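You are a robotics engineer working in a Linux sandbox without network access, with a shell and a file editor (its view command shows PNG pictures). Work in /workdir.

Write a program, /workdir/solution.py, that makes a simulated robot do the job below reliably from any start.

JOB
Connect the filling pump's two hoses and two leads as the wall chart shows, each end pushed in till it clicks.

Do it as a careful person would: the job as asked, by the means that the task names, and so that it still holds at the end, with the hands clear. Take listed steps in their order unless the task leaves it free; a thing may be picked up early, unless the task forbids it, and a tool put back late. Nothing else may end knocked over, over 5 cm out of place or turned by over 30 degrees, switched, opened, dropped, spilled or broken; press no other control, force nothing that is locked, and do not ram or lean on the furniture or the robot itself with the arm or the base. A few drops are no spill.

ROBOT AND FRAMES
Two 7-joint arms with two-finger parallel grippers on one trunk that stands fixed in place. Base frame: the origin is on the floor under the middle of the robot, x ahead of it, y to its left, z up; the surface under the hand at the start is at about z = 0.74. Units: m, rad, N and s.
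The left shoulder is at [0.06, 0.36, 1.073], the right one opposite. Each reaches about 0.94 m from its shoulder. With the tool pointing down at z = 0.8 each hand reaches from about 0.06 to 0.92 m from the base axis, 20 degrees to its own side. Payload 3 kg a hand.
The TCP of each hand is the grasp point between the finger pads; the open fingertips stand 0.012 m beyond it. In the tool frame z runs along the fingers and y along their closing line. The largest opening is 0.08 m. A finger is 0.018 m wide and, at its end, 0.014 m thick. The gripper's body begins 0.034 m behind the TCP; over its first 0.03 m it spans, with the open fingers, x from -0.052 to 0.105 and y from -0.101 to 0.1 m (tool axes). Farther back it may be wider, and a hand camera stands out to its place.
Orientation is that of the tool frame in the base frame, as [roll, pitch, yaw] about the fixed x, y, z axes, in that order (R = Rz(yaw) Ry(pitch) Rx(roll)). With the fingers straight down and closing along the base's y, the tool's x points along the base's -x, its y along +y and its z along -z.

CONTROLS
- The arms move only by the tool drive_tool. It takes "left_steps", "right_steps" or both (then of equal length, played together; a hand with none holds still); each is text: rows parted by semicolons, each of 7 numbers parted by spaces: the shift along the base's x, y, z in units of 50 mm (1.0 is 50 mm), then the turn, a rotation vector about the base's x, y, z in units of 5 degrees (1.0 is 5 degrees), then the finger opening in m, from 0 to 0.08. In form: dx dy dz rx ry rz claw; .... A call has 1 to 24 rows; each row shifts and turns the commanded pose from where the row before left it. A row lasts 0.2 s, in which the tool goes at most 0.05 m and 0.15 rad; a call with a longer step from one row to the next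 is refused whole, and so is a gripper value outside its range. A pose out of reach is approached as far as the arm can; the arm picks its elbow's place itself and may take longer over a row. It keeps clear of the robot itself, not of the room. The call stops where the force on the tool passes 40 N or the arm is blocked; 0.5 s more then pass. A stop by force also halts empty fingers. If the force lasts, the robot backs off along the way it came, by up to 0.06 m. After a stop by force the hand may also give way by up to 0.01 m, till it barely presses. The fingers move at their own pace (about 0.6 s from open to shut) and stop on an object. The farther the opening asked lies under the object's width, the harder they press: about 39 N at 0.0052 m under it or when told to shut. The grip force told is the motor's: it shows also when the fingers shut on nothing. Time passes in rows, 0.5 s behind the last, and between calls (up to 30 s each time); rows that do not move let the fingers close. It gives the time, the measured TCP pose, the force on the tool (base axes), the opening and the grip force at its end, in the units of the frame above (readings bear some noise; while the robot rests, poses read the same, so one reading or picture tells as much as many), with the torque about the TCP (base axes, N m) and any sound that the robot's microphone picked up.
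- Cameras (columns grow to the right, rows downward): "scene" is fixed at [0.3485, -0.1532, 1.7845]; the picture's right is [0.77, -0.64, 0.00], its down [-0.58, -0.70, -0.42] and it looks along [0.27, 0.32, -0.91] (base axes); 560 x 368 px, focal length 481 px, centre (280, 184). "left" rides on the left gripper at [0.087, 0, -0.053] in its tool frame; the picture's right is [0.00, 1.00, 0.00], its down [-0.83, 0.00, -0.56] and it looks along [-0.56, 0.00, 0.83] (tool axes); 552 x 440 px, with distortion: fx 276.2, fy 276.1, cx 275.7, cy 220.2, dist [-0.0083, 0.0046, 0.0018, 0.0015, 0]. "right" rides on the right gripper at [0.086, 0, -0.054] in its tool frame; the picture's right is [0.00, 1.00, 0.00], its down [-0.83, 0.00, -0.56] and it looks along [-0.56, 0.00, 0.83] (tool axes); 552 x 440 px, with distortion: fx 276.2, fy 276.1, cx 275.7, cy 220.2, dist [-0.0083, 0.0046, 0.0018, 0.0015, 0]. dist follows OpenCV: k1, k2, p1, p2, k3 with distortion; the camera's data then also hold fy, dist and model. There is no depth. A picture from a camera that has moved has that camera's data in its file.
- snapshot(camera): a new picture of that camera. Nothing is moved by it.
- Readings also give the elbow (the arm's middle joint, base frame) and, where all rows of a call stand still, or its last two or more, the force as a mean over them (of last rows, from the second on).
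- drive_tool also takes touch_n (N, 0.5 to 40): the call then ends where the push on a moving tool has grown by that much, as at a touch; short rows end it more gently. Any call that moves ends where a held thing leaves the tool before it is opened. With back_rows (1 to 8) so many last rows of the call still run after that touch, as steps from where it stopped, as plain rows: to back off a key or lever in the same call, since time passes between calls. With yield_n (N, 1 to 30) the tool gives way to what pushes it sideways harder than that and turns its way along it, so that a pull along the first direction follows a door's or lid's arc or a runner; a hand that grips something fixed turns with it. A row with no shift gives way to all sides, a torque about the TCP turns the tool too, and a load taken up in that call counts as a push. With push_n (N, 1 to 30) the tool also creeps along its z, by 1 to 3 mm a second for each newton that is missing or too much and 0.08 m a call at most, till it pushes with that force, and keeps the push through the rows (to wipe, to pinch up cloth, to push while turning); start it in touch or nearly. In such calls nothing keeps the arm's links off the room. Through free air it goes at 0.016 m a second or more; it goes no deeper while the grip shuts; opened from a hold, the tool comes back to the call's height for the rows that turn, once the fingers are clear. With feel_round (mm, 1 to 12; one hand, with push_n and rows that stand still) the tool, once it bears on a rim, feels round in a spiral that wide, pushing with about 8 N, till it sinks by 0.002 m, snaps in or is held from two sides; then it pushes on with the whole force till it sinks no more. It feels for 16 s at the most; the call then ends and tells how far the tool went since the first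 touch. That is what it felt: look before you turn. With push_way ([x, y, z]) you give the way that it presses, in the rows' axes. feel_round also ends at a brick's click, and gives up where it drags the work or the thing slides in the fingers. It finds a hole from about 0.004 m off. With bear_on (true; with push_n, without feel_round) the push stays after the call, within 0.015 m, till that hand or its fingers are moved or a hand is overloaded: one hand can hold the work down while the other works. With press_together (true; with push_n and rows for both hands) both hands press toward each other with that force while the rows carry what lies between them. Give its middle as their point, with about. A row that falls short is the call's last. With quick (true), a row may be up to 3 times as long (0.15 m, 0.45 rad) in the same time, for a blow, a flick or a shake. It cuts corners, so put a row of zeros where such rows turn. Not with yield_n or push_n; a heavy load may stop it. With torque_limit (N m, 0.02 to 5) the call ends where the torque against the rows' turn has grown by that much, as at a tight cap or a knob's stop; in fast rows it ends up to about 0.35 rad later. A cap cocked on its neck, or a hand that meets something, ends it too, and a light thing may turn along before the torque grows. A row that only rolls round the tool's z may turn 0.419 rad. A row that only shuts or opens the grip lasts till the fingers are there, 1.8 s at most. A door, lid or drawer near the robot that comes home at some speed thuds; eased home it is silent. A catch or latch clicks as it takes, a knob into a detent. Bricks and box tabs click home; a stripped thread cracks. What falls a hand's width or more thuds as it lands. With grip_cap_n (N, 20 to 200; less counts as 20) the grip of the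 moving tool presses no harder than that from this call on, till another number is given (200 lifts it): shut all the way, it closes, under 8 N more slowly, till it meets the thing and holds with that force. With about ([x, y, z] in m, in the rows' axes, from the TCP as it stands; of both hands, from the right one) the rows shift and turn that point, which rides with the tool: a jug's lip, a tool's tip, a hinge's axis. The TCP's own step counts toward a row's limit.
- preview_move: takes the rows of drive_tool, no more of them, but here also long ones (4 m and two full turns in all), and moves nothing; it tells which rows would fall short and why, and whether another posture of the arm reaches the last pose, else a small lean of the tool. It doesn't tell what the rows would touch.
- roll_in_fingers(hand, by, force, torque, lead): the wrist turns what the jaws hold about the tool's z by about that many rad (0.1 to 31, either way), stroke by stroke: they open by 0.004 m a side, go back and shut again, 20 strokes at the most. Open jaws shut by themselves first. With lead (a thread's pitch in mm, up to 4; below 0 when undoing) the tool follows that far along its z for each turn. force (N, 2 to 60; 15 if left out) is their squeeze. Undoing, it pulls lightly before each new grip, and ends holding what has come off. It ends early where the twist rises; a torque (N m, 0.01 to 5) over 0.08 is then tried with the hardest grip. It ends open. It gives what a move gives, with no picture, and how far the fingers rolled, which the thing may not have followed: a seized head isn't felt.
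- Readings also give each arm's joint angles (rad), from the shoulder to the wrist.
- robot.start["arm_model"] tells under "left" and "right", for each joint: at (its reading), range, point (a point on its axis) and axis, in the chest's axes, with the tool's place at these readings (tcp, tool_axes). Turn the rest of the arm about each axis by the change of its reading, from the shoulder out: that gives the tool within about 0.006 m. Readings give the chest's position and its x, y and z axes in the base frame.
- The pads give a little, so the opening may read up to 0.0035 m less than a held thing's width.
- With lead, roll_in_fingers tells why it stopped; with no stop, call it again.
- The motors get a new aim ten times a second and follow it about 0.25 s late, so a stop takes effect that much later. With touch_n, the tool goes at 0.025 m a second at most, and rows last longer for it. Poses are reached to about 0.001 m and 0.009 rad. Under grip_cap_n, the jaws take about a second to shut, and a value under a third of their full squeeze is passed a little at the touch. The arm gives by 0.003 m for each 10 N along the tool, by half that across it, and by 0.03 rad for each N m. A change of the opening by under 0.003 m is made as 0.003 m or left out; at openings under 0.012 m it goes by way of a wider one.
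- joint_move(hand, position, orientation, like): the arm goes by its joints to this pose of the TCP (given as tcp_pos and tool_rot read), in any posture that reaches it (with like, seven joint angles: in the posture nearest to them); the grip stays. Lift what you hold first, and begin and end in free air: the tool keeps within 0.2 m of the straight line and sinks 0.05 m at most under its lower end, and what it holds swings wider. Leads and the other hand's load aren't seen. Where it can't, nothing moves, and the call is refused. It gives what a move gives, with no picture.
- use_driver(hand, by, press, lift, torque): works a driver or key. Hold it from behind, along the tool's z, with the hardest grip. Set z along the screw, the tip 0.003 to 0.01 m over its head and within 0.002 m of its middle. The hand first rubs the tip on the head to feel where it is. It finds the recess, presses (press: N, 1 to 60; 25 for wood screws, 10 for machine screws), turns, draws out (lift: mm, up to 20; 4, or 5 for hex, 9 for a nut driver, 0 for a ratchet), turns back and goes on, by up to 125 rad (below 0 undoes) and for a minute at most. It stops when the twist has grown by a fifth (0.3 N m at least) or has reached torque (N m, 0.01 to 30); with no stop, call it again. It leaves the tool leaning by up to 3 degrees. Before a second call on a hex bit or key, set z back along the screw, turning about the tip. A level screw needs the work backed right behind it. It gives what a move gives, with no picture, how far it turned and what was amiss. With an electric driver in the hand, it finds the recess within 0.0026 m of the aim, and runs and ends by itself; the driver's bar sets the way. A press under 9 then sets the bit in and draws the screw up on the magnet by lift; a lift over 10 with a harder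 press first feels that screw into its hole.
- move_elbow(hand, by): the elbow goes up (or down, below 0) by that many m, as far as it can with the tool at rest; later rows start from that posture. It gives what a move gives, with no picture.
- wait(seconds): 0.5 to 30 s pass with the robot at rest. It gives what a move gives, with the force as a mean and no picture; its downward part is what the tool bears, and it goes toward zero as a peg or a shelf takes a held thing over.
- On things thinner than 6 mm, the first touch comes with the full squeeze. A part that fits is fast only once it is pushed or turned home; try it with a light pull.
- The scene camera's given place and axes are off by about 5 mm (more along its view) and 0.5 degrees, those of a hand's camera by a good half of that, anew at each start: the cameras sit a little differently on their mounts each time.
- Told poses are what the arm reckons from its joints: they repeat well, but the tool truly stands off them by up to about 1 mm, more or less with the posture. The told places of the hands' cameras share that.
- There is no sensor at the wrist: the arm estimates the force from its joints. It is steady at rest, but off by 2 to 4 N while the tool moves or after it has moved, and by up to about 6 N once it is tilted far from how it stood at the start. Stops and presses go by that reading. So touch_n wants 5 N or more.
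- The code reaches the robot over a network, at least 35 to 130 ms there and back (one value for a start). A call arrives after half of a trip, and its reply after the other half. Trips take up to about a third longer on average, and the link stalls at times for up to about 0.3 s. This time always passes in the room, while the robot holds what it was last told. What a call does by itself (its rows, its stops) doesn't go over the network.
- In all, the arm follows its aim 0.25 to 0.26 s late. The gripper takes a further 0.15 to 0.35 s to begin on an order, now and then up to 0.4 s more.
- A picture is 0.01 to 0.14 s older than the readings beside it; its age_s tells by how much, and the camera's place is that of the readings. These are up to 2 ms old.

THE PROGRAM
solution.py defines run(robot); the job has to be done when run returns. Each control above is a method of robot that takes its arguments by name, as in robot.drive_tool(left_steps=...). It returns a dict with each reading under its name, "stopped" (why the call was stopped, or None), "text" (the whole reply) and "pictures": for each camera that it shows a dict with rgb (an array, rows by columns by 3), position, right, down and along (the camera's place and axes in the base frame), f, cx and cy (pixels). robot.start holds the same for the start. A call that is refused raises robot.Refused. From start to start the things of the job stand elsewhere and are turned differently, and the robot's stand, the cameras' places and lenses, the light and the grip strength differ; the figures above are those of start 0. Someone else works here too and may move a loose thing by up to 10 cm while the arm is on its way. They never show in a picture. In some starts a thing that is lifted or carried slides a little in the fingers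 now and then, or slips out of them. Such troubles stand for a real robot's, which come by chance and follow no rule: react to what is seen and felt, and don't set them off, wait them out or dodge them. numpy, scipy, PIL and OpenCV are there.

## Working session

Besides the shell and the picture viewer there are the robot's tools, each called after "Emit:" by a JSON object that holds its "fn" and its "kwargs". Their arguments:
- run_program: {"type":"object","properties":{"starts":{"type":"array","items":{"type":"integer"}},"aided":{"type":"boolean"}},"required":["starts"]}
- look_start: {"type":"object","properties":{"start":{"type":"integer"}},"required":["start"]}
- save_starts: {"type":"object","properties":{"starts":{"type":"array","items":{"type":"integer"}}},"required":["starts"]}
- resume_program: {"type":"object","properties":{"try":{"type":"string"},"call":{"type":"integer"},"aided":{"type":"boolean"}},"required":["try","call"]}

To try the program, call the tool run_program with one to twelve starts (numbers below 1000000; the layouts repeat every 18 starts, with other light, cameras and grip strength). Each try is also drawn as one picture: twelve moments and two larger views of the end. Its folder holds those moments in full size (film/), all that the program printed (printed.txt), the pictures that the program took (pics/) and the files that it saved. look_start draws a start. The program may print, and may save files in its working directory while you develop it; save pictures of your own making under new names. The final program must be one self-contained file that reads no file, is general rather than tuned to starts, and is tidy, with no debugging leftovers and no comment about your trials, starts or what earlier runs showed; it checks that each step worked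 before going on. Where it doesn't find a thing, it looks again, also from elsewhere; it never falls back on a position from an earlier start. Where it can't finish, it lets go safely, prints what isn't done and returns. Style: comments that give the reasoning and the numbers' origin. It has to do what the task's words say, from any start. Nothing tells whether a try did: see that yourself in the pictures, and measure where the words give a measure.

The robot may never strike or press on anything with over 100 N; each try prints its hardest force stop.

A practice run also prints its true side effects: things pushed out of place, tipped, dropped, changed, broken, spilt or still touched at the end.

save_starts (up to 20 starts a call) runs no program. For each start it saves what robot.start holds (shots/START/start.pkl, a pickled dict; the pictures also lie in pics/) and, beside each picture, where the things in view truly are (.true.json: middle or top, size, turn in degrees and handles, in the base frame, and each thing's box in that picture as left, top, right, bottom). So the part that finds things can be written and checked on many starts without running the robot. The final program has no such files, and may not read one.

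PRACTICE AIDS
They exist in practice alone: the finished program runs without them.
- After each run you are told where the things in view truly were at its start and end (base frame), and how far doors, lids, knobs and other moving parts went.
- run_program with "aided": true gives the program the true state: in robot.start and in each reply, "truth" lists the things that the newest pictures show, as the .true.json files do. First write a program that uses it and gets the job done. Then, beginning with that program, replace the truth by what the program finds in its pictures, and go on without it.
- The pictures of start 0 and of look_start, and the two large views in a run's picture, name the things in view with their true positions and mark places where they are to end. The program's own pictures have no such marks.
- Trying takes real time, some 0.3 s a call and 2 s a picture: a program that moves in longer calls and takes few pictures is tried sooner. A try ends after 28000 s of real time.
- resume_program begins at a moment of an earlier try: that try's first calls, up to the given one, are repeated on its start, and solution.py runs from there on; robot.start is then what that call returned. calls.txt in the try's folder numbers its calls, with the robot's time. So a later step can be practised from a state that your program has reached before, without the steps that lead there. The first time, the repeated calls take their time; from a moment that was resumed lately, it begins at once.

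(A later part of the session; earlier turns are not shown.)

```bash
cd /workdir && wc -l sol.py tail.py && sed -n 1,420p sol.py
```

```text
 1102 sol.py
   65 tail.py
 1167 total
"""Connect the filling pump's two hoses and two leads as the wall chart shows.

The devices slide at 4 to 7 N while a plug needs 15 to 20 N, so each device is first slid square
against the rail behind it. Then, end by end, the bench is surveyed with the hand cameras, a plug
is taken from behind, sighted on its socket and pushed in till it clicks. A plug that lies too near
the devices, or on another cord, is first moved to a free spot. Last, devices that stood far from
the rail are drawn forward again by their plugs, which also proves those plugs fast.

Units: m, rad, N; all places are in the base frame, with the devices' faces looking along -x.
"""
from dataclasses import dataclass, field, replace
from itertools import islice, product

import cv2
import numpy as np
from scipy import ndimage
from scipy.optimize import least_squares
from scipy.spatial.transform import Rotation

X, Y, Z = np.eye(3)
CIRCLE = np.array([[0, np.cos(a), np.sin(a)] for a in np.arange(12) * np.pi / 6])      # round the x axis

# ---------------------------------------------------------------- the things of the job

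BENCH_Z = 0.740
BENCH_DEPTH = 0.32              # from its front edge to the faces of devices that stand at the rail
BENCH_HALF_WIDTH = 0.41
SOCKET_Z = BENCH_Z + 0.050      # all eight sockets are at this height
PORT_PITCH = 0.058              # between the pump's sockets
BODY = 0.030                    # length of every plug's eight-sided body
TURN_ROOM = 0.125               # from the faces: the hand (0.117 to the camera's end) can swing round here


@dataclass(eq=False)
class Device:
    name: str
    face_colour: str
    tall: bool                  # the pump and the can reach above the palm's edge, the others don't
    ports: tuple                # from the robot's left to its right
    sockets: list = field(default_factory=list)
    stood_at: float = None      # x of its face before the robot slid it

    @property
    def middle(self):
        return np.mean([socket.place for socket in self.sockets], 0)


@dataclass(eq=False)
class Socket:
    name: str
    device: Device
    place: np.ndarray = None
    cord: "Cord" = None
    taken: bool = False
    misses: int = 0


@dataclass(eq=False)
class Cord:
    name: str
    colour: str
    ends: tuple                 # the sockets that it joins, the pump's last
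    side: int                   # 1 if it serves a device to the pump's left, -1 if to its right
    radius: float               # of the plug's body, across its flats
    pin: float
    length: float               # between the two bodies
    level: float                # its colour's strength in `likeness`, as measured on a plug
    sockets: list = field(default_factory=list)
    lifts: int = 0              # how often it was lifted clear of the others

    @property
    def is_hose(self):
        return "hose" in self.name

    @property
    def open_sockets(self):
        return [socket for socket in self.sockets if not socket.taken]


def wall_chart():
    """The devices from left to right, and the cords with the sockets that the chart gives them."""
    devices = [Device("can", "grey", True, ("OUTLET",)),
               Device("12 V unit", "black", False, ("DC",)),
               Device("pump", "grey", True, ("POWER", "IN", "OUT", "SWITCH")),
               Device("start box", "yellow", False, ("SIGNAL",)),
               Device("nozzle", "teal", False, ("INLET",))]
    cords = [Cord("black lead", "black", ("12 V unit DC", "pump POWER"), 1, 0.0060, 0.010, 0.34, 0.92),
             Cord("yellow lead", "yellow", ("start box SIGNAL", "pump SWITCH"), -1, 0.0060, 0.014, 0.34, 0.8),
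             Cord("blue hose", "blue", ("can OUTLET", "pump IN"), 1, 0.0079, 0.016, 0.52, 1.0),
             Cord("red hose", "red", ("nozzle INLET", "pump OUT"), -1, 0.0079, 0.016, 0.52, 0.9)]
    for device in devices:
        device.sockets = [Socket(f"{device.name} {port}", device) for port in device.ports]
    by_name = {socket.name: socket for device in devices for socket in device.sockets}
    for cord in cords:
        cord.sockets = [by_name[name] for name in cord.ends]
        for socket in cord.sockets:
            socket.cord = cord
    return devices, cords


class GiveUp(Exception):
    """The job can't be taken further."""


# ---------------------------------------------------------------- geometry of the hand

# A plug is held with the fingers leaning 30 degrees toward its pin. Leaning less, the box on the
# gripper's front would meet the device before the plug is home; leaning more, the camera, which
# trails over the cord, would meet the bench before the fingertips do.
TILT = np.radians(30)
GRIP_BACK = 0.027               # of the TCP behind the body's front; that box reaches 0.0225 ahead

# The parts of a hand as boxes (lowest corner, highest corner) in the tool frame.
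HAND_PARTS = np.array([[[-0.009, -0.050, -0.034], [0.009, 0.050, 0.000]],      # fingers
                       [[-0.018, -0.101, -0.105], [0.018, 0.101, -0.034]],     # palm
                       [[-0.052, -0.017, -0.078], [-0.018, 0.017, -0.045]],    # box on its front
                       [[0.018, -0.013, -0.080], [0.106, 0.013, -0.049]],      # camera
                       [[-0.050, -0.050, -0.210], [0.050, 0.050, -0.105]]])    # wrist
HAND_CORNERS = np.array([corner for part in HAND_PARTS for corner in product(*part.T)])


def heading(yaw):
    return np.stack([np.cos(yaw), np.sin(yaw), np.zeros_like(yaw)], -1)


def wrap(angle):
    return (angle + np.pi) % (2 * np.pi) - np.pi


def attitude(yaw, tilt):
    """The tool's axes with the fingers leaning by `tilt` toward `yaw` and the camera behind them."""
    return Rotation.from_euler("ZY", [yaw, -tilt]).as_matrix() @ np.diag([-1.0, 1.0, -1.0])


def turn_between(first, second):
    return Rotation.from_matrix(second @ first.T).as_rotvec()


def tip_depth(tilt):
    """How far the lowest edge of a fingertip (0.012 beyond the TCP, 0.018 wide) is below the TCP."""
    return 0.012 * np.cos(tilt) + 0.009 * np.sin(tilt)


def distance_to_hand(points, position, rotation):
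    local = ((points - position) @ rotation)[:, None]
    outside = np.maximum(np.maximum(HAND_PARTS[:, 0] - local, local - HAND_PARTS[:, 1]), 0)
    return np.linalg.norm(outside, axis=-1).min(initial=np.inf)


class Arm:
    """One arm's joint model. It foretells whether a run of poses keeps clear of the joints' ends."""

    def __init__(self, start, name):
        model = start["arm_model"][name]
        chest, axes = np.array(start["chest position"]), np.array(start["chest axes"])
        self.rest = np.array(model["at"])
        self.low, self.high = np.array(model["range"]).T
        self.points = chest + np.array(model["point"]) @ axes
        self.axes = np.array(model["axis"]) @ axes
        self.axes /= np.linalg.norm(self.axes, axis=1, keepdims=True)
        self.tcp = chest + np.array(model["tcp"]) @ axes
        self.tool = (np.array(model["tool_axes"]) @ axes).T

    def forward(self, joints):
        """The TCP's position and rotation, and the Jacobian."""
        turns = Rotation.from_rotvec(self.axes * (joints - self.rest)[:, None]).as_matrix()
        rotation, shift, points, axes = np.eye(3), np.zeros(3), [], []
        for point, axis, turn in zip(self.points, self.axes, turns):
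            points.append(rotation @ point + shift)
            axes.append(rotation @ axis)
            rotation = rotation @ turn
            shift = points[-1] - rotation @ point
        position = rotation @ self.tcp + shift
        jacobian = np.hstack([np.cross(axes, position - np.array(points)), axes]).T
        return position, rotation @ self.tool, jacobian

    def solve(self, pose, joints, keep_elbow=False, rounds=15):
        """Joints for the pose by least joint motion, which is how the arm itself follows rows."""
        for _ in range(rounds):
            position, rotation, jacobian = self.forward(joints)
            error = np.append(pose[0] - position, turn_between(rotation, pose[1]))
            if np.linalg.norm(error) < 5e-4:
                return joints
            if keep_elbow:
                jacobian[:, 2] = 0
            step = jacobian.T @ np.linalg.solve(jacobian @ jacobian.T + 1e-4 * np.eye(6), error)
            joints = np.clip(joints + step * min(1, 0.3 / np.abs(step).max()), self.low, self.high)
        return None

    def room(self, joints, poses):
        """The least angle left to any joint's end on straight ways through the poses; -1 if out of reach."""
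        least = np.minimum(joints - self.low, self.high - joints).min()
        here = self.forward(joints)[:2]
        for there in poses:
            shift, turn = there[0] - here[0], turn_between(here[1], there[1])
            count = int(max(np.linalg.norm(shift) / 0.04, np.linalg.norm(turn) / 0.12)) + 1
            for part in np.arange(1, count + 1) / count:
                pose = here[0] + part * shift, Rotation.from_rotvec(part * turn).as_matrix() @ here[1]
                moved = self.solve(pose, joints)
                if moved is None or np.abs(moved - joints).max() > 0.6:
                    return -1
                joints = moved
                least = min(least, (joints - self.low).min(), (self.high - joints).min())
            here = there
        return least

    def posture(self, poses):
        """(room, joints) of the posture at the first pose from which the others are best reached."""
        best = -1, None
        for elbow in (0, -0.3, 0.3, -0.6, 0.6, -0.9, 0.9, -1.1, 1.1, -1.3):
            joints = self.solve(poses[0], np.array([0.3 - 0.7 * elbow, 0.3, elbow, 2.1, 0, 0.9, 0]), True, 40)
            if joints is not None:
                best = max(best, (self.room(joints, poses[1:]), joints), key=lambda choice: choice[0])
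            if best[0] > 0.25:
                break
        return best


# ---------------------------------------------------------------- moving

class Hand:
    """One hand: its latest readings, its moves and its camera."""

    def __init__(self, robot, name):
        self.robot, self.name = robot, name
        self.side = 1 if name == "left" else -1
        self.arm = Arm(robot.start, name)
        self.opening = 0.08
        self.lens_offset = np.zeros(3)
        self.read(robot.start)

    def read(self, reply):
        self.position = np.array(reply[self.name + "_tcp_pos"])
        self.rotation = Rotation.from_euler("xyz", reply[self.name + "_tool_rot"]).as_matrix()
        self.joints = np.array(reply[self.name + "_joint angles"])
        self.gap = reply[self.name + "_finger_gap"]
        self.stopped = bool(reply.get("stopped"))

    def shift(self, shift, turn=np.zeros(3), step=0.045, **options):
        """Go straight by `shift`, `step` a row. Returns whether a click was heard."""
        return drive({self: (shift, turn)}, step, **options)

    def move(self, position, rotation=None, **options):
        turn = np.zeros(3) if rotation is None else turn_between(self.rotation, rotation)
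        return self.shift(position - self.position, turn, **options)

    def is_at(self, position, tolerance=0.005):
        return np.linalg.norm(self.position - position) < tolerance

    def settle(self, position, rotation):
        """Poses are reached to about 1 mm; a second and third go takes most of that away."""
        for _ in range(3):
            self.move(position, rotation, step=0.01)
            if np.abs(self.position - position)[1:].max() < 0.0004:
                break

    def jump(self, pose, joints):
        """Go by the joints to a pose in free air, to arrive in the given posture."""
        self.read(self.robot.joint_move(hand=self.name, position=pose[0].tolist(), like=joints.tolist(),
                                        orientation=Rotation.from_matrix(pose[1]).as_euler("xyz").tolist()))

    def enter(self, poses):
        """Go to the first pose, high over the bench, in a posture that suits the others."""
        room = self.arm.room(self.joints, poses)
        if room < 0.2:
            better, joints = self.arm.posture(poses)
            if better > room:
                return self.jump(poses[0], joints)
        self.move(*poses[0])

    def set_fingers(self, opening):
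        self.opening = opening
        self.shift(np.zeros(3), rest=3)

    def look(self):
        return View(self.robot.snapshot(camera=self.name)["pictures"][self.name], self.lens_offset)


def drive(ways, step=0.045, rest=0, **options):
    """Take each hand straight by its (shift, turn), all together. Returns whether a click was heard."""
    count = int(max(max(np.linalg.norm(shift) / step, np.linalg.norm(turn) / 0.13) for shift, turn in ways.values())) + 1
    shares = [1 / count] * count + [0] * rest
    clicked = False
    for first in range(0, len(shares), 24):
        rows = {}
        for hand, (shift, turn) in ways.items():
            way = np.append(shift / 0.05, np.degrees(turn) / 5)
            rows[hand.name + "_steps"] = ";".join(" ".join(f"{value:.5f}" for value in (*way * share, hand.opening))
                                                  for share in shares[first:first + 24])
        reply = hand.robot.drive_tool(**rows, **options)
        clicked |= any(line.startswith("heard") and ("snap" in line or "click" in line)
                       for line in reply["text"].splitlines())
        for hand in ways:
            hand.read(reply)
        if reply["stopped"]:
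            break
    return clicked


# ---------------------------------------------------------------- seeing

class View:
    """A hand camera's picture, with the camera's place corrected by `offset` (in its own axes)."""

    def __init__(self, picture, offset):
        self.rgb = picture["rgb"].astype(np.float32)
        self.axes = np.array([picture["right"], picture["down"], picture["along"]], float)
        self.origin = np.array(picture["position"], float) + offset @ self.axes
        self.focal = np.array([picture["f"], picture.get("fy", picture["f"])])
        self.centre = np.array([picture["cx"], picture["cy"]])
        self.dist = np.array(picture.get("dist", np.zeros(5)), float)
        # In the logarithm, a contrast is the same in bright and in dim light.
        self.log_grey = np.log(cv2.GaussianBlur(self.rgb.mean(2), (0, 0), 0.7) + 4)

    def project(self, points):
        """Pixel (column, row) of each point; points behind the camera fall outside the picture."""
        local = (np.asarray(points) - self.origin) @ self.axes.T
        x, y = np.moveaxis(local[..., :2] / np.maximum(local[..., 2:], 1e-3), -1, 0).clip(-2, 2)
        k1, k2, p1, p2, k3 = self.dist
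        r = x * x + y * y
        s = 1 + r * (k1 + r * (k2 + r * k3))
        bent = [x * s + 2 * p1 * x * y + p2 * (r + 2 * x * x), y * s + p1 * (r + 2 * y * y) + 2 * p2 * x * y]
        return np.stack(bent, -1) * self.focal + self.centre

    def sample(self, image, points):
        """The image's values at a two-dimensional array of points in the room."""
        uv = self.project(points).astype(np.float32)
        return cv2.remap(image, uv[..., 0], uv[..., 1], cv2.INTER_LINEAR, borderMode=cv2.BORDER_REPLICATE)

    def pixel_size(self, point):
        return (point - self.origin) @ self.axes[2] / self.focal[0]

    def shows(self, points):
        """Whether the points are in the part of the picture that the hand's own fingers leave free."""
        u, v = np.moveaxis(self.project(points), -1, 0)
        return (u > 3) & (u < self.rgb.shape[1] - 4) & (v > 3) & (v < PAD_ROW - 16)


def lattice(xs, ys, zs):
    """A two-dimensional array of points; one of the three coordinates is a single number."""
    return np.squeeze(np.stack(np.meshgrid(xs, ys, zs, indexing="ij"), -1))


# A camera that sits exactly as told shows the outer tip corners of the wide-open pads in this row
# and this far apart (px), at this depth (m).
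PAD_ROW, PAD_SPAN, PAD_DEPTH = 301.5, 281.0, 0.098


def pad_corner(grey, outward):
    """Pixel of the outer corner at the tip of one black finger pad."""
    steps = np.arange(5.0, 23.0)
    # Points on the tip edge and on the slanting outer edge, each with the way out of the pad.
    edges = [(np.outer(steps, [-outward, 0]), np.array([0, -1.0])),
             (np.outer(steps + 5, [0.53 * outward, 1]), np.array([outward, 0.0]))]

    def brightness(corner, edge, out):
        uv = corner[..., None, :] + edge[0] + np.asarray(out)[..., None, None] * edge[1]
        return ndimage.map_coordinates(grey, [uv[..., 1], uv[..., 0]], order=1).mean(-1)

    span = np.arange(-24.0, 25.0)
    corners = np.stack(np.meshgrid(grey.shape[1] / 2 + outward * PAD_SPAN / 2 + span, PAD_ROW + span), -1)
    rise = np.prod([np.log(brightness(corners, e, 2) / brightness(corners, e, -2)).clip(0) for e in edges], 0)
    corner = corners[np.unravel_index(rise.argmax(), rise.shape)]
    across = np.arange(-4, 4.1, 0.25)
    for edge in edges * 2:
        profile = brightness(corner, edge, across)
        half = (profile[:4].mean() + profile[-4:].mean()) / 2
        corner = corner + edge[1] * np.interp(half, np.maximum.accumulate(profile), across)
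    return corner


def lens_offset(views):
    """How far a camera sits off its told place (some 3 mm), from where it sees its own finger pads."""
    # In the lightest of several pictures only the pads stay dark, whatever lay behind them.
    grey = np.max([cv2.GaussianBlur(v.rgb.mean(2), (0, 0), 0.6) / np.median(v.rgb) for v in views], 0) + 0.02
    one, other = pad_corner(grey, -1), pad_corner(grey, 1)
    view = views[0]
    seen = np.append(((one + other) / 2 - view.centre) / view.focal, 1) * PAD_SPAN / (other[0] - one[0])
    told = np.array([0, (PAD_ROW - view.centre[1]) / view.focal[1], 1])
    return PAD_DEPTH * (told - seen)


# A circle on a socket's nut: outside the widest hole (9 mm), inside the nut's flats (16 mm).
NUT_RING = 0.0062 * CIRCLE


def hole_score(view, points):
    """How much darker each point is than nearly all of the nut that would ring a socket there."""
    ring = np.sort([view.sample(view.log_grey, points + r) for r in NUT_RING], 0)
    return ring[1] - view.sample(view.log_grey, points)


def face_colour(views, place):
    view = min(views, key=lambda v: abs(v.origin[1] - place[1]))
    beside = place + lattice(0, [-0.023, -0.019, -0.015, 0.015, 0.019, 0.023], [-0.004, 0, 0.004])
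    bench = np.median(view.rgb[:100], (0, 1))
    r, g, b = np.median(view.sample(view.rgb, beside), (0, 1)) / bench
    if b < 0.55 * g:
        return "yellow"
    if r < 0.6 * g:
        return "teal"
    return "black" if g < 0.45 else "grey"


def find_holes(views):
    """(place, face colour) of all that looks like a socket, the likeliest first.

    Letters and screws can pass for one in a single picture, but they are at other heights, so
    pictures taken from different places don't agree on where they cut the sockets' plane."""
    xs, ys = np.arange(0.52, 0.92, 0.0015), np.arange(-0.45, 0.75, 0.0015)
    grid = lattice(xs, ys, SOCKET_Z)
    total, seen = np.zeros((2,) + grid.shape[:2])
    for view in views:
        near = np.abs(ys - view.origin[1]) < 0.2
        score = hole_score(view, grid[:, near])
        score = 0.3 * score + 0.7 * ndimage.maximum_filter(score, (5, 3))     # views may disagree by 2 mm
        shown = view.shows(grid[:, near])
        total[:, near] += shown * score.clip(0, 0.8)
        seen[:, near] += shown
    score = ndimage.gaussian_filter(total / np.maximum(seen, 2), 0.8)
```

```bash
cd /workdir && sed -n 420,780p sol.py
```

```text
    score = ndimage.gaussian_filter(total / np.maximum(seen, 2), 0.8)
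    peaks = np.argwhere((score == ndimage.maximum_filter(score, 15)) & (score > 0.25))
    return [(grid[i, j], face_colour(views, grid[i, j])) for i, j in sorted(peaks, key=lambda p: -score[tuple(p)])]


def sight_hole(view, expected):
    """The middle of the hole within 6 mm of `expected`, from close by; None if there is none."""
    span = np.arange(-0.012, 0.012, 0.00025)
    grid = expected + lattice(0, span, span)
    off = np.linalg.norm(grid - expected, axis=-1)
    score = np.where(off < 0.006, ndimage.gaussian_filter(hole_score(view, grid), 3), 0)
    if score.max() < 0.3:
        return None
    middle = grid[np.unravel_index(score.argmax(), score.shape)]
    grey = np.exp(view.sample(view.log_grey, grid))
    for _ in range(3):
        off = np.linalg.norm(grid - middle, axis=-1)
        dark, light = np.median(grey[off < 0.001]), np.percentile(grey[(off > 0.0055) & (off < 0.007)], 25)
        weight = np.clip((light - grey) / (light - dark) * 2.5 - 1, 0, 1) * (off < 0.0058)
        middle = np.tensordot(weight, grid, 2) / weight.sum()
    return middle


def likeness(rgb, cord, light):
    """0 to 1: how like the cord white-balanced pixels are, with 0.5 at its edge.

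    `light` is the bench's brightness at the spot, so that shadows count for nothing."""
    r, g, b = np.moveaxis(rgb, -1, 0)
    excess = {"red": r - np.maximum(g, b), "blue": b - r, "yellow": np.minimum(r, g) - b,
              "black": light - rgb.max(-1)}[cord.colour]
    return np.clip((excess / light / cord.level - 0.25) / 0.4, 0, 1).astype(np.float32)


@dataclass(eq=False)
class Plug:
    """A plug that lies flat on the bench."""
    cord: Cord
    centre: np.ndarray          # of its body
    yaw: float                  # the way its pin points
    fit: float = 1.0            # the share of its outline that the worst picture bears out

    def outside(self, view, pixels):
        """How far (m) the pixels lie outside the outline of the body and the strain relief behind it."""
        axes = Rotation.from_euler("Z", self.yaw).as_matrix()
        body = 1.04 * self.cord.radius      # midway between the flats and the corners
        front = BODY / 2 + 0.0017           # in a picture the colour bleeds a little beyond the edge
        distances = []
        for part in (((front, body), (-BODY / 2, body)), ((-BODY / 2, 0.0043), (-BODY / 2 - 0.007, 0.003))):
            rims = np.vstack([along * X + radius * CIRCLE for along, radius in part])
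            hull = view.project(self.centre + rims @ axes.T)
            hull = hull[cv2.convexHull(hull.astype(np.float32), returnPoints=False)[:, 0]]
            normals = (np.roll(hull, -1, 0) - hull)[:, ::-1] * [1, -1]
            normals /= np.linalg.norm(normals, axis=1, keepdims=True)
            distances.append((pixels @ normals.T - (hull * normals).sum(1)).max(1))
        return np.min(distances, 0) * view.pixel_size(self.centre)

    def evidence(self, view, cords):
        """The pixels round the plug, how like its colour they are, and how far they can be trusted."""
        span = np.arange(-0.032, 0.032, 0.0008)
        points = self.centre + lattice(span, span, 0) @ view.axes
        pixels = view.project(points).reshape(-1, 2)
        ground = self.centre + lattice(*[np.arange(-0.035, 0.036, 0.005)] * 2, -self.cord.radius)
        bench = np.percentile(view.sample(view.rgb, ground), 60, (0, 1))
        near = (self.outside(view, pixels) < 0.006) & view.shows(points).ravel()
        pixels, rgb = pixels[near], view.sample(view.rgb, points).reshape(-1, 3)[near] / bench
        # Where another cord shows, it may lie over the plug. Black can't be told from shade so simply.
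        hidden = np.max([likeness(rgb, cord, 1) for cord in cords if cord is not self.cord and cord.colour != "black"], 0)
        # Shade and the cord blur the plug's rear; its front edge is clean, so that counts most.
        front = view.project(self.centre + BODY / 2 * heading(self.yaw))
        weight = np.where(np.linalg.norm(pixels - front, axis=1) * view.pixel_size(self.centre) < 0.012, 1, 0.4)
        return pixels, likeness(rgb, self.cord, 1), weight * (1 - hidden)

    def refined(self, views, cords):
        """The pose whose outline best matches the cord's colour in the views."""
        seen = [(view, *self.evidence(view, cords)) for view in views
                if view.shows(self.centre + lattice([-0.015, 0.015], [-0.015, 0.015], 0)).all()]
        if not seen:
            return Plug(self.cord, self.centre, self.yaw, fit=0)

        def posed(values):
            x, y, swing = values / 1000     # in mm, as the solver likes its unknowns near 1
            return Plug(self.cord, self.centre + [x, y, 0], self.yaw + 2 * swing / BODY)

        def outlines(values):
            for view, pixels, like, trust in seen:
                blur = max(0.0016, 2 * view.pixel_size(self.centre))
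                yield np.clip(0.5 - posed(values).outside(view, pixels) / blur, 0, 1), like, trust

        def misfit(values):
            return np.concatenate([(outline - like) * trust for outline, like, trust in outlines(values)])

        values = least_squares(misfit, np.zeros(3), xtol=0.01, ftol=1e-3, max_nfev=25).x
        plug = posed(values)
        plug.fit = min(np.minimum(outline, like) @ trust / (np.maximum(outline, like) @ trust + 1e-6)
                       for outline, like, trust in outlines(values))
        return plug


class Bench:
    """The cords as seen from above, each colour on its own map."""
    CELL = 0.001

    def __init__(self, views, cords, face_x, middle_y):
        self.views, self.face_x, self.middle_y = views, face_x, middle_y
        xs = np.arange(face_x - BENCH_DEPTH + 0.004, face_x - 0.002, self.CELL)
        ys = middle_y + np.arange(-BENCH_HALF_WIDTH - 0.04, BENCH_HALF_WIDTH + 0.04, self.CELL)
        self.corner = np.array([xs[0], ys[0]])
        grid = lattice(xs, ys, BENCH_Z + 0.005)
        nearest = np.full(grid.shape[:2], np.inf)
        self.rgb = np.ones(grid.shape, np.float32)
        for view in views:
            shown = view.shows(grid)
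            flat = view.sample(cv2.GaussianBlur(view.rgb, (0, 0), 0.6), grid)
            distance = np.where(shown, np.linalg.norm(grid - view.origin, axis=-1), np.inf)
            better = distance < nearest
            self.rgb[better] = flat[better] / np.median(flat[shown][::7], 0)
            nearest = np.minimum(nearest, distance)
        # A closing wider than any plug leaves the bare bench with its shadows.
        light = cv2.morphologyEx(cv2.blur(self.rgb.min(2), (3, 3)), cv2.MORPH_CLOSE, np.ones((31, 31), np.uint8))
        light = np.maximum(cv2.blur(light, (7, 7)), 0.4)
        self.maps = {cord: likeness(self.rgb, cord, light) for cord in cords}

    def read(self, image, points):
        index = (np.asarray(points)[..., :2] - self.corner) / self.CELL
        return ndimage.map_coordinates(image, np.moveaxis(index, -1, 0), order=1)

    def others(self, cord):
        return np.max([image for other, image in self.maps.items() if other is not cord], 0)

    def find_plugs(self, cord):
        """The cord's loose plugs: bodies wider than the cord, with it behind and none of it ahead."""
        image = self.maps[cord]
        thickness = cv2.distanceTransform((image > 0.5).astype(np.uint8), cv2.DIST_L2, 3) * self.CELL
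        places = self.corner + 2 * self.CELL * np.argwhere(thickness[::2, ::2] > 0.62 * cord.radius)
        places = places[np.abs(places[:, 1] - self.middle_y) < BENCH_HALF_WIDTH - 0.008]
        yaws = np.radians(np.arange(0, 360, 10))

        def zone(along, asides):
            """The map's mean over a patch, for each place and each yaw."""
            a, b = (values.reshape(-1, 1, 1, 1) for values in np.meshgrid(np.linspace(*along, 6), asides))
            return self.read(image, places[:, None] + (a * heading(yaws) + b * heading(yaws + np.pi / 2))[..., :2]).mean(0)

        body, rim = (-0.013, 0.013), cord.radius - np.array([0.001, 0.002])
        scores = (np.minimum(zone(body, rim), zone(body, -rim))
                  - 0.8 * zone(body, np.outer([-1, 1], cord.radius + np.array([0.004, 0.007])))
                  - 0.6 * zone((0.018, 0.030), (-0.003, 0, 0.003)) + 0.3 * zone((-0.030, -0.018), (-0.001, 0.001)))
        plugs = []
        while len(plugs) < len(cord.open_sockets) and scores.max(initial=0) > 0.5:
            best, way = np.unravel_index(scores.argmax(), scores.shape)
            plug = Plug(cord, np.append(places[best], BENCH_Z + cord.radius), yaws[way]).refined(self.views, self.maps)
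            if plug.fit > 0.5:      # true plugs reach 0.6 to 0.9, a plain stretch of hose 0.4
                plugs.append(plug)
            away = places - places[best]
            scores[(np.abs(away @ heading(yaws[way])[:2]) < 0.03) & (np.abs(away @ heading(yaws[way] + np.pi / 2)[:2]) < 0.01)] = 0
        return plugs

    def trace(self, plug, step=0.008):
        """(distance from the body's middle, place, way toward the plug) along the cord behind a plug."""
        image = cv2.GaussianBlur(self.maps[plug.cord], (0, 0), 1.5)
        place, yaw, trail = plug.centre - BODY / 2 * heading(plug.yaw), plug.yaw, []
        for distance in np.arange(BODY / 2 + step, 0.25, step):
            turns = np.radians(np.arange(-40, 41, 4))
            ahead = place - heading(yaw + turns)[:, None] * np.arange(0.004, 0.021, 0.004)[:, None]
            score = self.read(image, ahead).mean(1) - 0.1 * np.abs(turns)
            if score.max() < 0.15:
                break
            yaw += turns[score.argmax()]
            place = place - step * heading(yaw)
            if self.read(image, place[None])[0] > 0.35:
                trail.append((distance, place, yaw))
        return trail

    def covered(self, image, place, yaw, along, aside):
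        """The fullest spot of a map under two strips, one to each side of the line through `place`."""
        a, b = np.meshgrid(np.linspace(*along, 9), np.outer([-1, 1], np.linspace(*aside, 8)))
        return self.read(image, place + a[..., None] * heading(yaw) + b[..., None] * heading(yaw + np.pi / 2)).max()

    def lies_free(self, plugs):
        """Whether a cord shows without a break from plug to plug, so that nothing lies across it."""
        if len(plugs) < 2:
            return False
        pieces = ndimage.label(self.maps[plugs[0].cord] > 0.45, np.ones((3, 3)))[0]
        first, second = (pieces[tuple(((plug.centre[:2] - self.corner) / self.CELL).astype(int))] for plug in plugs)
        return first == second != 0

    def crowding(self, cord, spots, yaw, along):
        """By how much other cords come nearer than the fingers need to the lines through the spots."""
        clear = cv2.distanceTransform((self.others(cord) < 0.5).astype(np.uint8), cv2.DIST_L2, 3) * self.CELL
        gaps = [self.read(clear, spots + distance * heading(yaw)) for distance in np.linspace(*along, 6)]
        return np.mean(np.maximum(0.042 - np.array(gaps), 0) ** 2, 0) ** 0.5

    def free_spots(self, socket, near):
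        """(place, yaw) at which to lay a plug for a true grip, the best first."""
        cord = socket.cord
        spots = lattice(self.face_x - np.arange(TURN_ROOM, BENCH_DEPTH - 0.06, 0.005),
                        self.middle_y + np.arange(-0.35, 0.35, 0.005), BENCH_Z + cord.radius).reshape(-1, 3)
        cost = np.linalg.norm(spots - near, axis=1) + 0.6 * np.linalg.norm(spots - socket.place, axis=1)
        anchor = cord.sockets[0] if socket is cord.sockets[1] else None
        if anchor:      # the cord must still reach, with some to spare for its bends
            cost += 20 * np.maximum(np.linalg.norm(spots - anchor.place, axis=1) - cord.length + 0.03, 0)
        # An arm takes a plug easily if it points across the body, but hardly if it points outward.
        choices = []
        for yaw in np.radians([-80, -45] if anchor else [30]) * cord.side:
            total = cost + 15 * self.crowding(cord, spots, yaw, (-0.045, 0.03))
            choices.append((total.min(), spots[total.argmin()], yaw))
        return [choice[1:] for choice in sorted(choices, key=lambda choice: choice[0])]

    def far_spot(self, cord, spot):
        """Where to land the cord's other plug when the first is to lie at `spot`."""
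        xs = self.face_x - np.arange(0.14, BENCH_DEPTH - 0.06, 0.005)
        yaws = cord.side * np.arccos((spot[0] - xs) / cord.length)
        spots = spot - (cord.length + BODY) * heading(yaws)
        # That plug will be dragged up to 0.12 along when the first one is taken to its socket.
        return spots[(self.crowding(cord, spots, yaws, (0, 0.13)) + 0.02 * np.abs(xs - self.face_x + 0.2)).argmin()]


# ---------------------------------------------------------------- the job

HIGH = 1.01                     # fingertips clear of the tallest thing, the nozzle's pipe (0.966)
CARRY = BENCH_Z + 0.075         # a carried plug clears the cords that hang from the sockets
TIPS = (-0.010, 0.012)          # the stretch along a grip over which its fingertips are lower than a hose


@dataclass(eq=False)
class Grip:
    place: np.ndarray           # of the TCP when the fingertips are on the bench
    yaw: float
    tilt: float
    opening: float
    behind: float = 0.0         # along the cord from the body's middle
    skew: float = 0.0           # of the hand against the cord
    raised: float = 0.0         # how far the fingertips stay above the bench

    @property
    def rotation(self):
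        return attitude(self.yaw, self.tilt)


class Job:
    def __init__(self, robot):
        self.robot = robot
        self.hands = [Hand(robot, "left"), Hand(robot, "right")]
        self.devices, self.cords = wall_chart()
        self.sockets = [socket for device in self.devices for socket in device.sockets]
        self.face_x = self.middle_y = self.bench = None
        self.failed_grips = []

    def work(self):
        self.calibrate()
        self.line_up()
        for _ in range(45):
            self.survey()
            if all(socket.taken for socket in self.sockets):
                break
            self.next_step()
        self.put_back()

    # ------------------------------------------------------------ looking

    def sweep(self, x, z, tilt, left_ys, apart):
        """Pictures from both hands, which go along the bench side by side with open fingers."""
        views = {hand: [] for hand in self.hands}
        rotation = attitude(0, tilt)
        for y in left_ys:
            ways = {}
            for hand, hand_y in zip(self.hands, (y, y - apart)):
                hand.opening = 0.08
                ways[hand] = np.array([x, hand_y, z]) - hand.position, turn_between(hand.rotation, rotation)
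            drive(ways)
            for hand in self.hands:
                views[hand].append(hand.look())
        return views

    def sweep_faces(self, x=0.58, z=0.96):
        # From here the smallest hole (4 mm) is about four pixels wide, and each is in three pictures.
        return self.sweep(x, z, np.radians(25), (0.56, 0.44, 0.32, 0.20), 0.44)

    def calibrate(self):
        self.face_views = []
        for hand, views in self.sweep_faces().items():
            hand.lens_offset = lens_offset(views)
            for view in views:
                view.origin += hand.lens_offset @ view.axes
            self.face_views += views

    def find_sockets(self):
        """Update the place of every open socket; the devices are told by their faces and their order."""
        for x, z in ((0.58, 0.96), (0.62, 0.97), (0.53, 0.95)):
            views = self.face_views or sum(self.sweep_faces(x, z).values(), [])
            self.face_views = None
            places = self.name_holes(find_holes(views))
            if places is not None:
                for socket, place in places.items():
                    socket.place = place
                return
        raise GiveUp("not every socket could be found")

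    def name_holes(self, holes):
        can, unit, pump, box, nozzle = self.devices
        places = {}
        for device in (unit, box, nozzle, can, pump):
            wanted = [socket for socket in device.sockets if not socket.taken]
            found = [place for place, colour in holes if colour == device.face_colour]
            if device.face_colour == "grey":
                left, right = (places.get(d.sockets[0], d.sockets[0].place)[1] for d in (unit, box))
                low, high = (left + 0.06, left + 0.3) if device is can else (right + 0.05, left - 0.05)
                found = [place for place in found if low < place[1] < high]
            found = sorted(found[:len(wanted)], key=lambda place: -place[1])
            if len(found) < len(wanted):
                return None
            pitches = np.diff([device.sockets.index(socket) for socket in wanted]) * PORT_PITCH
            if any(abs(np.linalg.norm(a - b) - pitch) > 0.006 for a, b, pitch in zip(found, found[1:], pitches)):
                return None
            places.update(zip(wanted, found))
        return places

    def survey(self):
        views = self.sweep(self.face_x - BENCH_DEPTH + 0.08, BENCH_Z + 0.29, np.radians(6),
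                           self.middle_y + np.array([0.11, 0.31]), 0.42)
        self.bench = Bench(sum(views.values(), []), self.cords, self.face_x, self.middle_y)

    # ------------------------------------------------------------ the hands' places

    def hand_for(self, y):
        return self.hands[0] if y > 0.05 else self.hands[1]

    def above(self, place, rotation):
        """A pose in free air from which the hand can go straight down toward `place`."""
        limit = (self.face_x or place[0] + 0.05) - 0.16
        return np.array([min(place[0], limit), place[1], HIGH]), rotation

    def rise(self, hand):
        """Back up to free air, and out of any cramped posture."""
        hand.move(*self.above(hand.position, hand.rotation))
        pose = hand.position.copy(), attitude(0, 0)
        room, joints = hand.arm.posture([pose])
        hand.jump(pose, joints)

    def make_way(self, worker):
        for hand in self.hands:
            pose = np.array([0.36, 0.52 * hand.side, 1.06]), attitude(0, 0)
            if hand is not worker and not hand.is_at(pose[0], 0.02):
                hand.move(*pose)

    # ------------------------------------------------------------ the devices

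    def line_up(self):
        """Slide every device that still has an open socket square against the rail."""
        self.find_sockets()
        front = {device: device.middle[0] for device in self.devices}
        loose = [device for device in self.devices if not all(socket.taken for socket in device.sockets)
                 and (self.face_x is None or max(abs(s.place[0] - self.face_x) for s in device.sockets) > 0.004)]
        for device in loose:
            device.stood_at = front[device]
        for _ in range(15):
            if not loose:
                break
            # The palm is wider than a device, so none may be pushed far behind its neighbours.
            device = min(loose, key=front.get)
            index = self.devices.index(device)
            beside = [d for d in self.devices[max(index - 1, 0):index + 2] if d is not device and d in loose]
```

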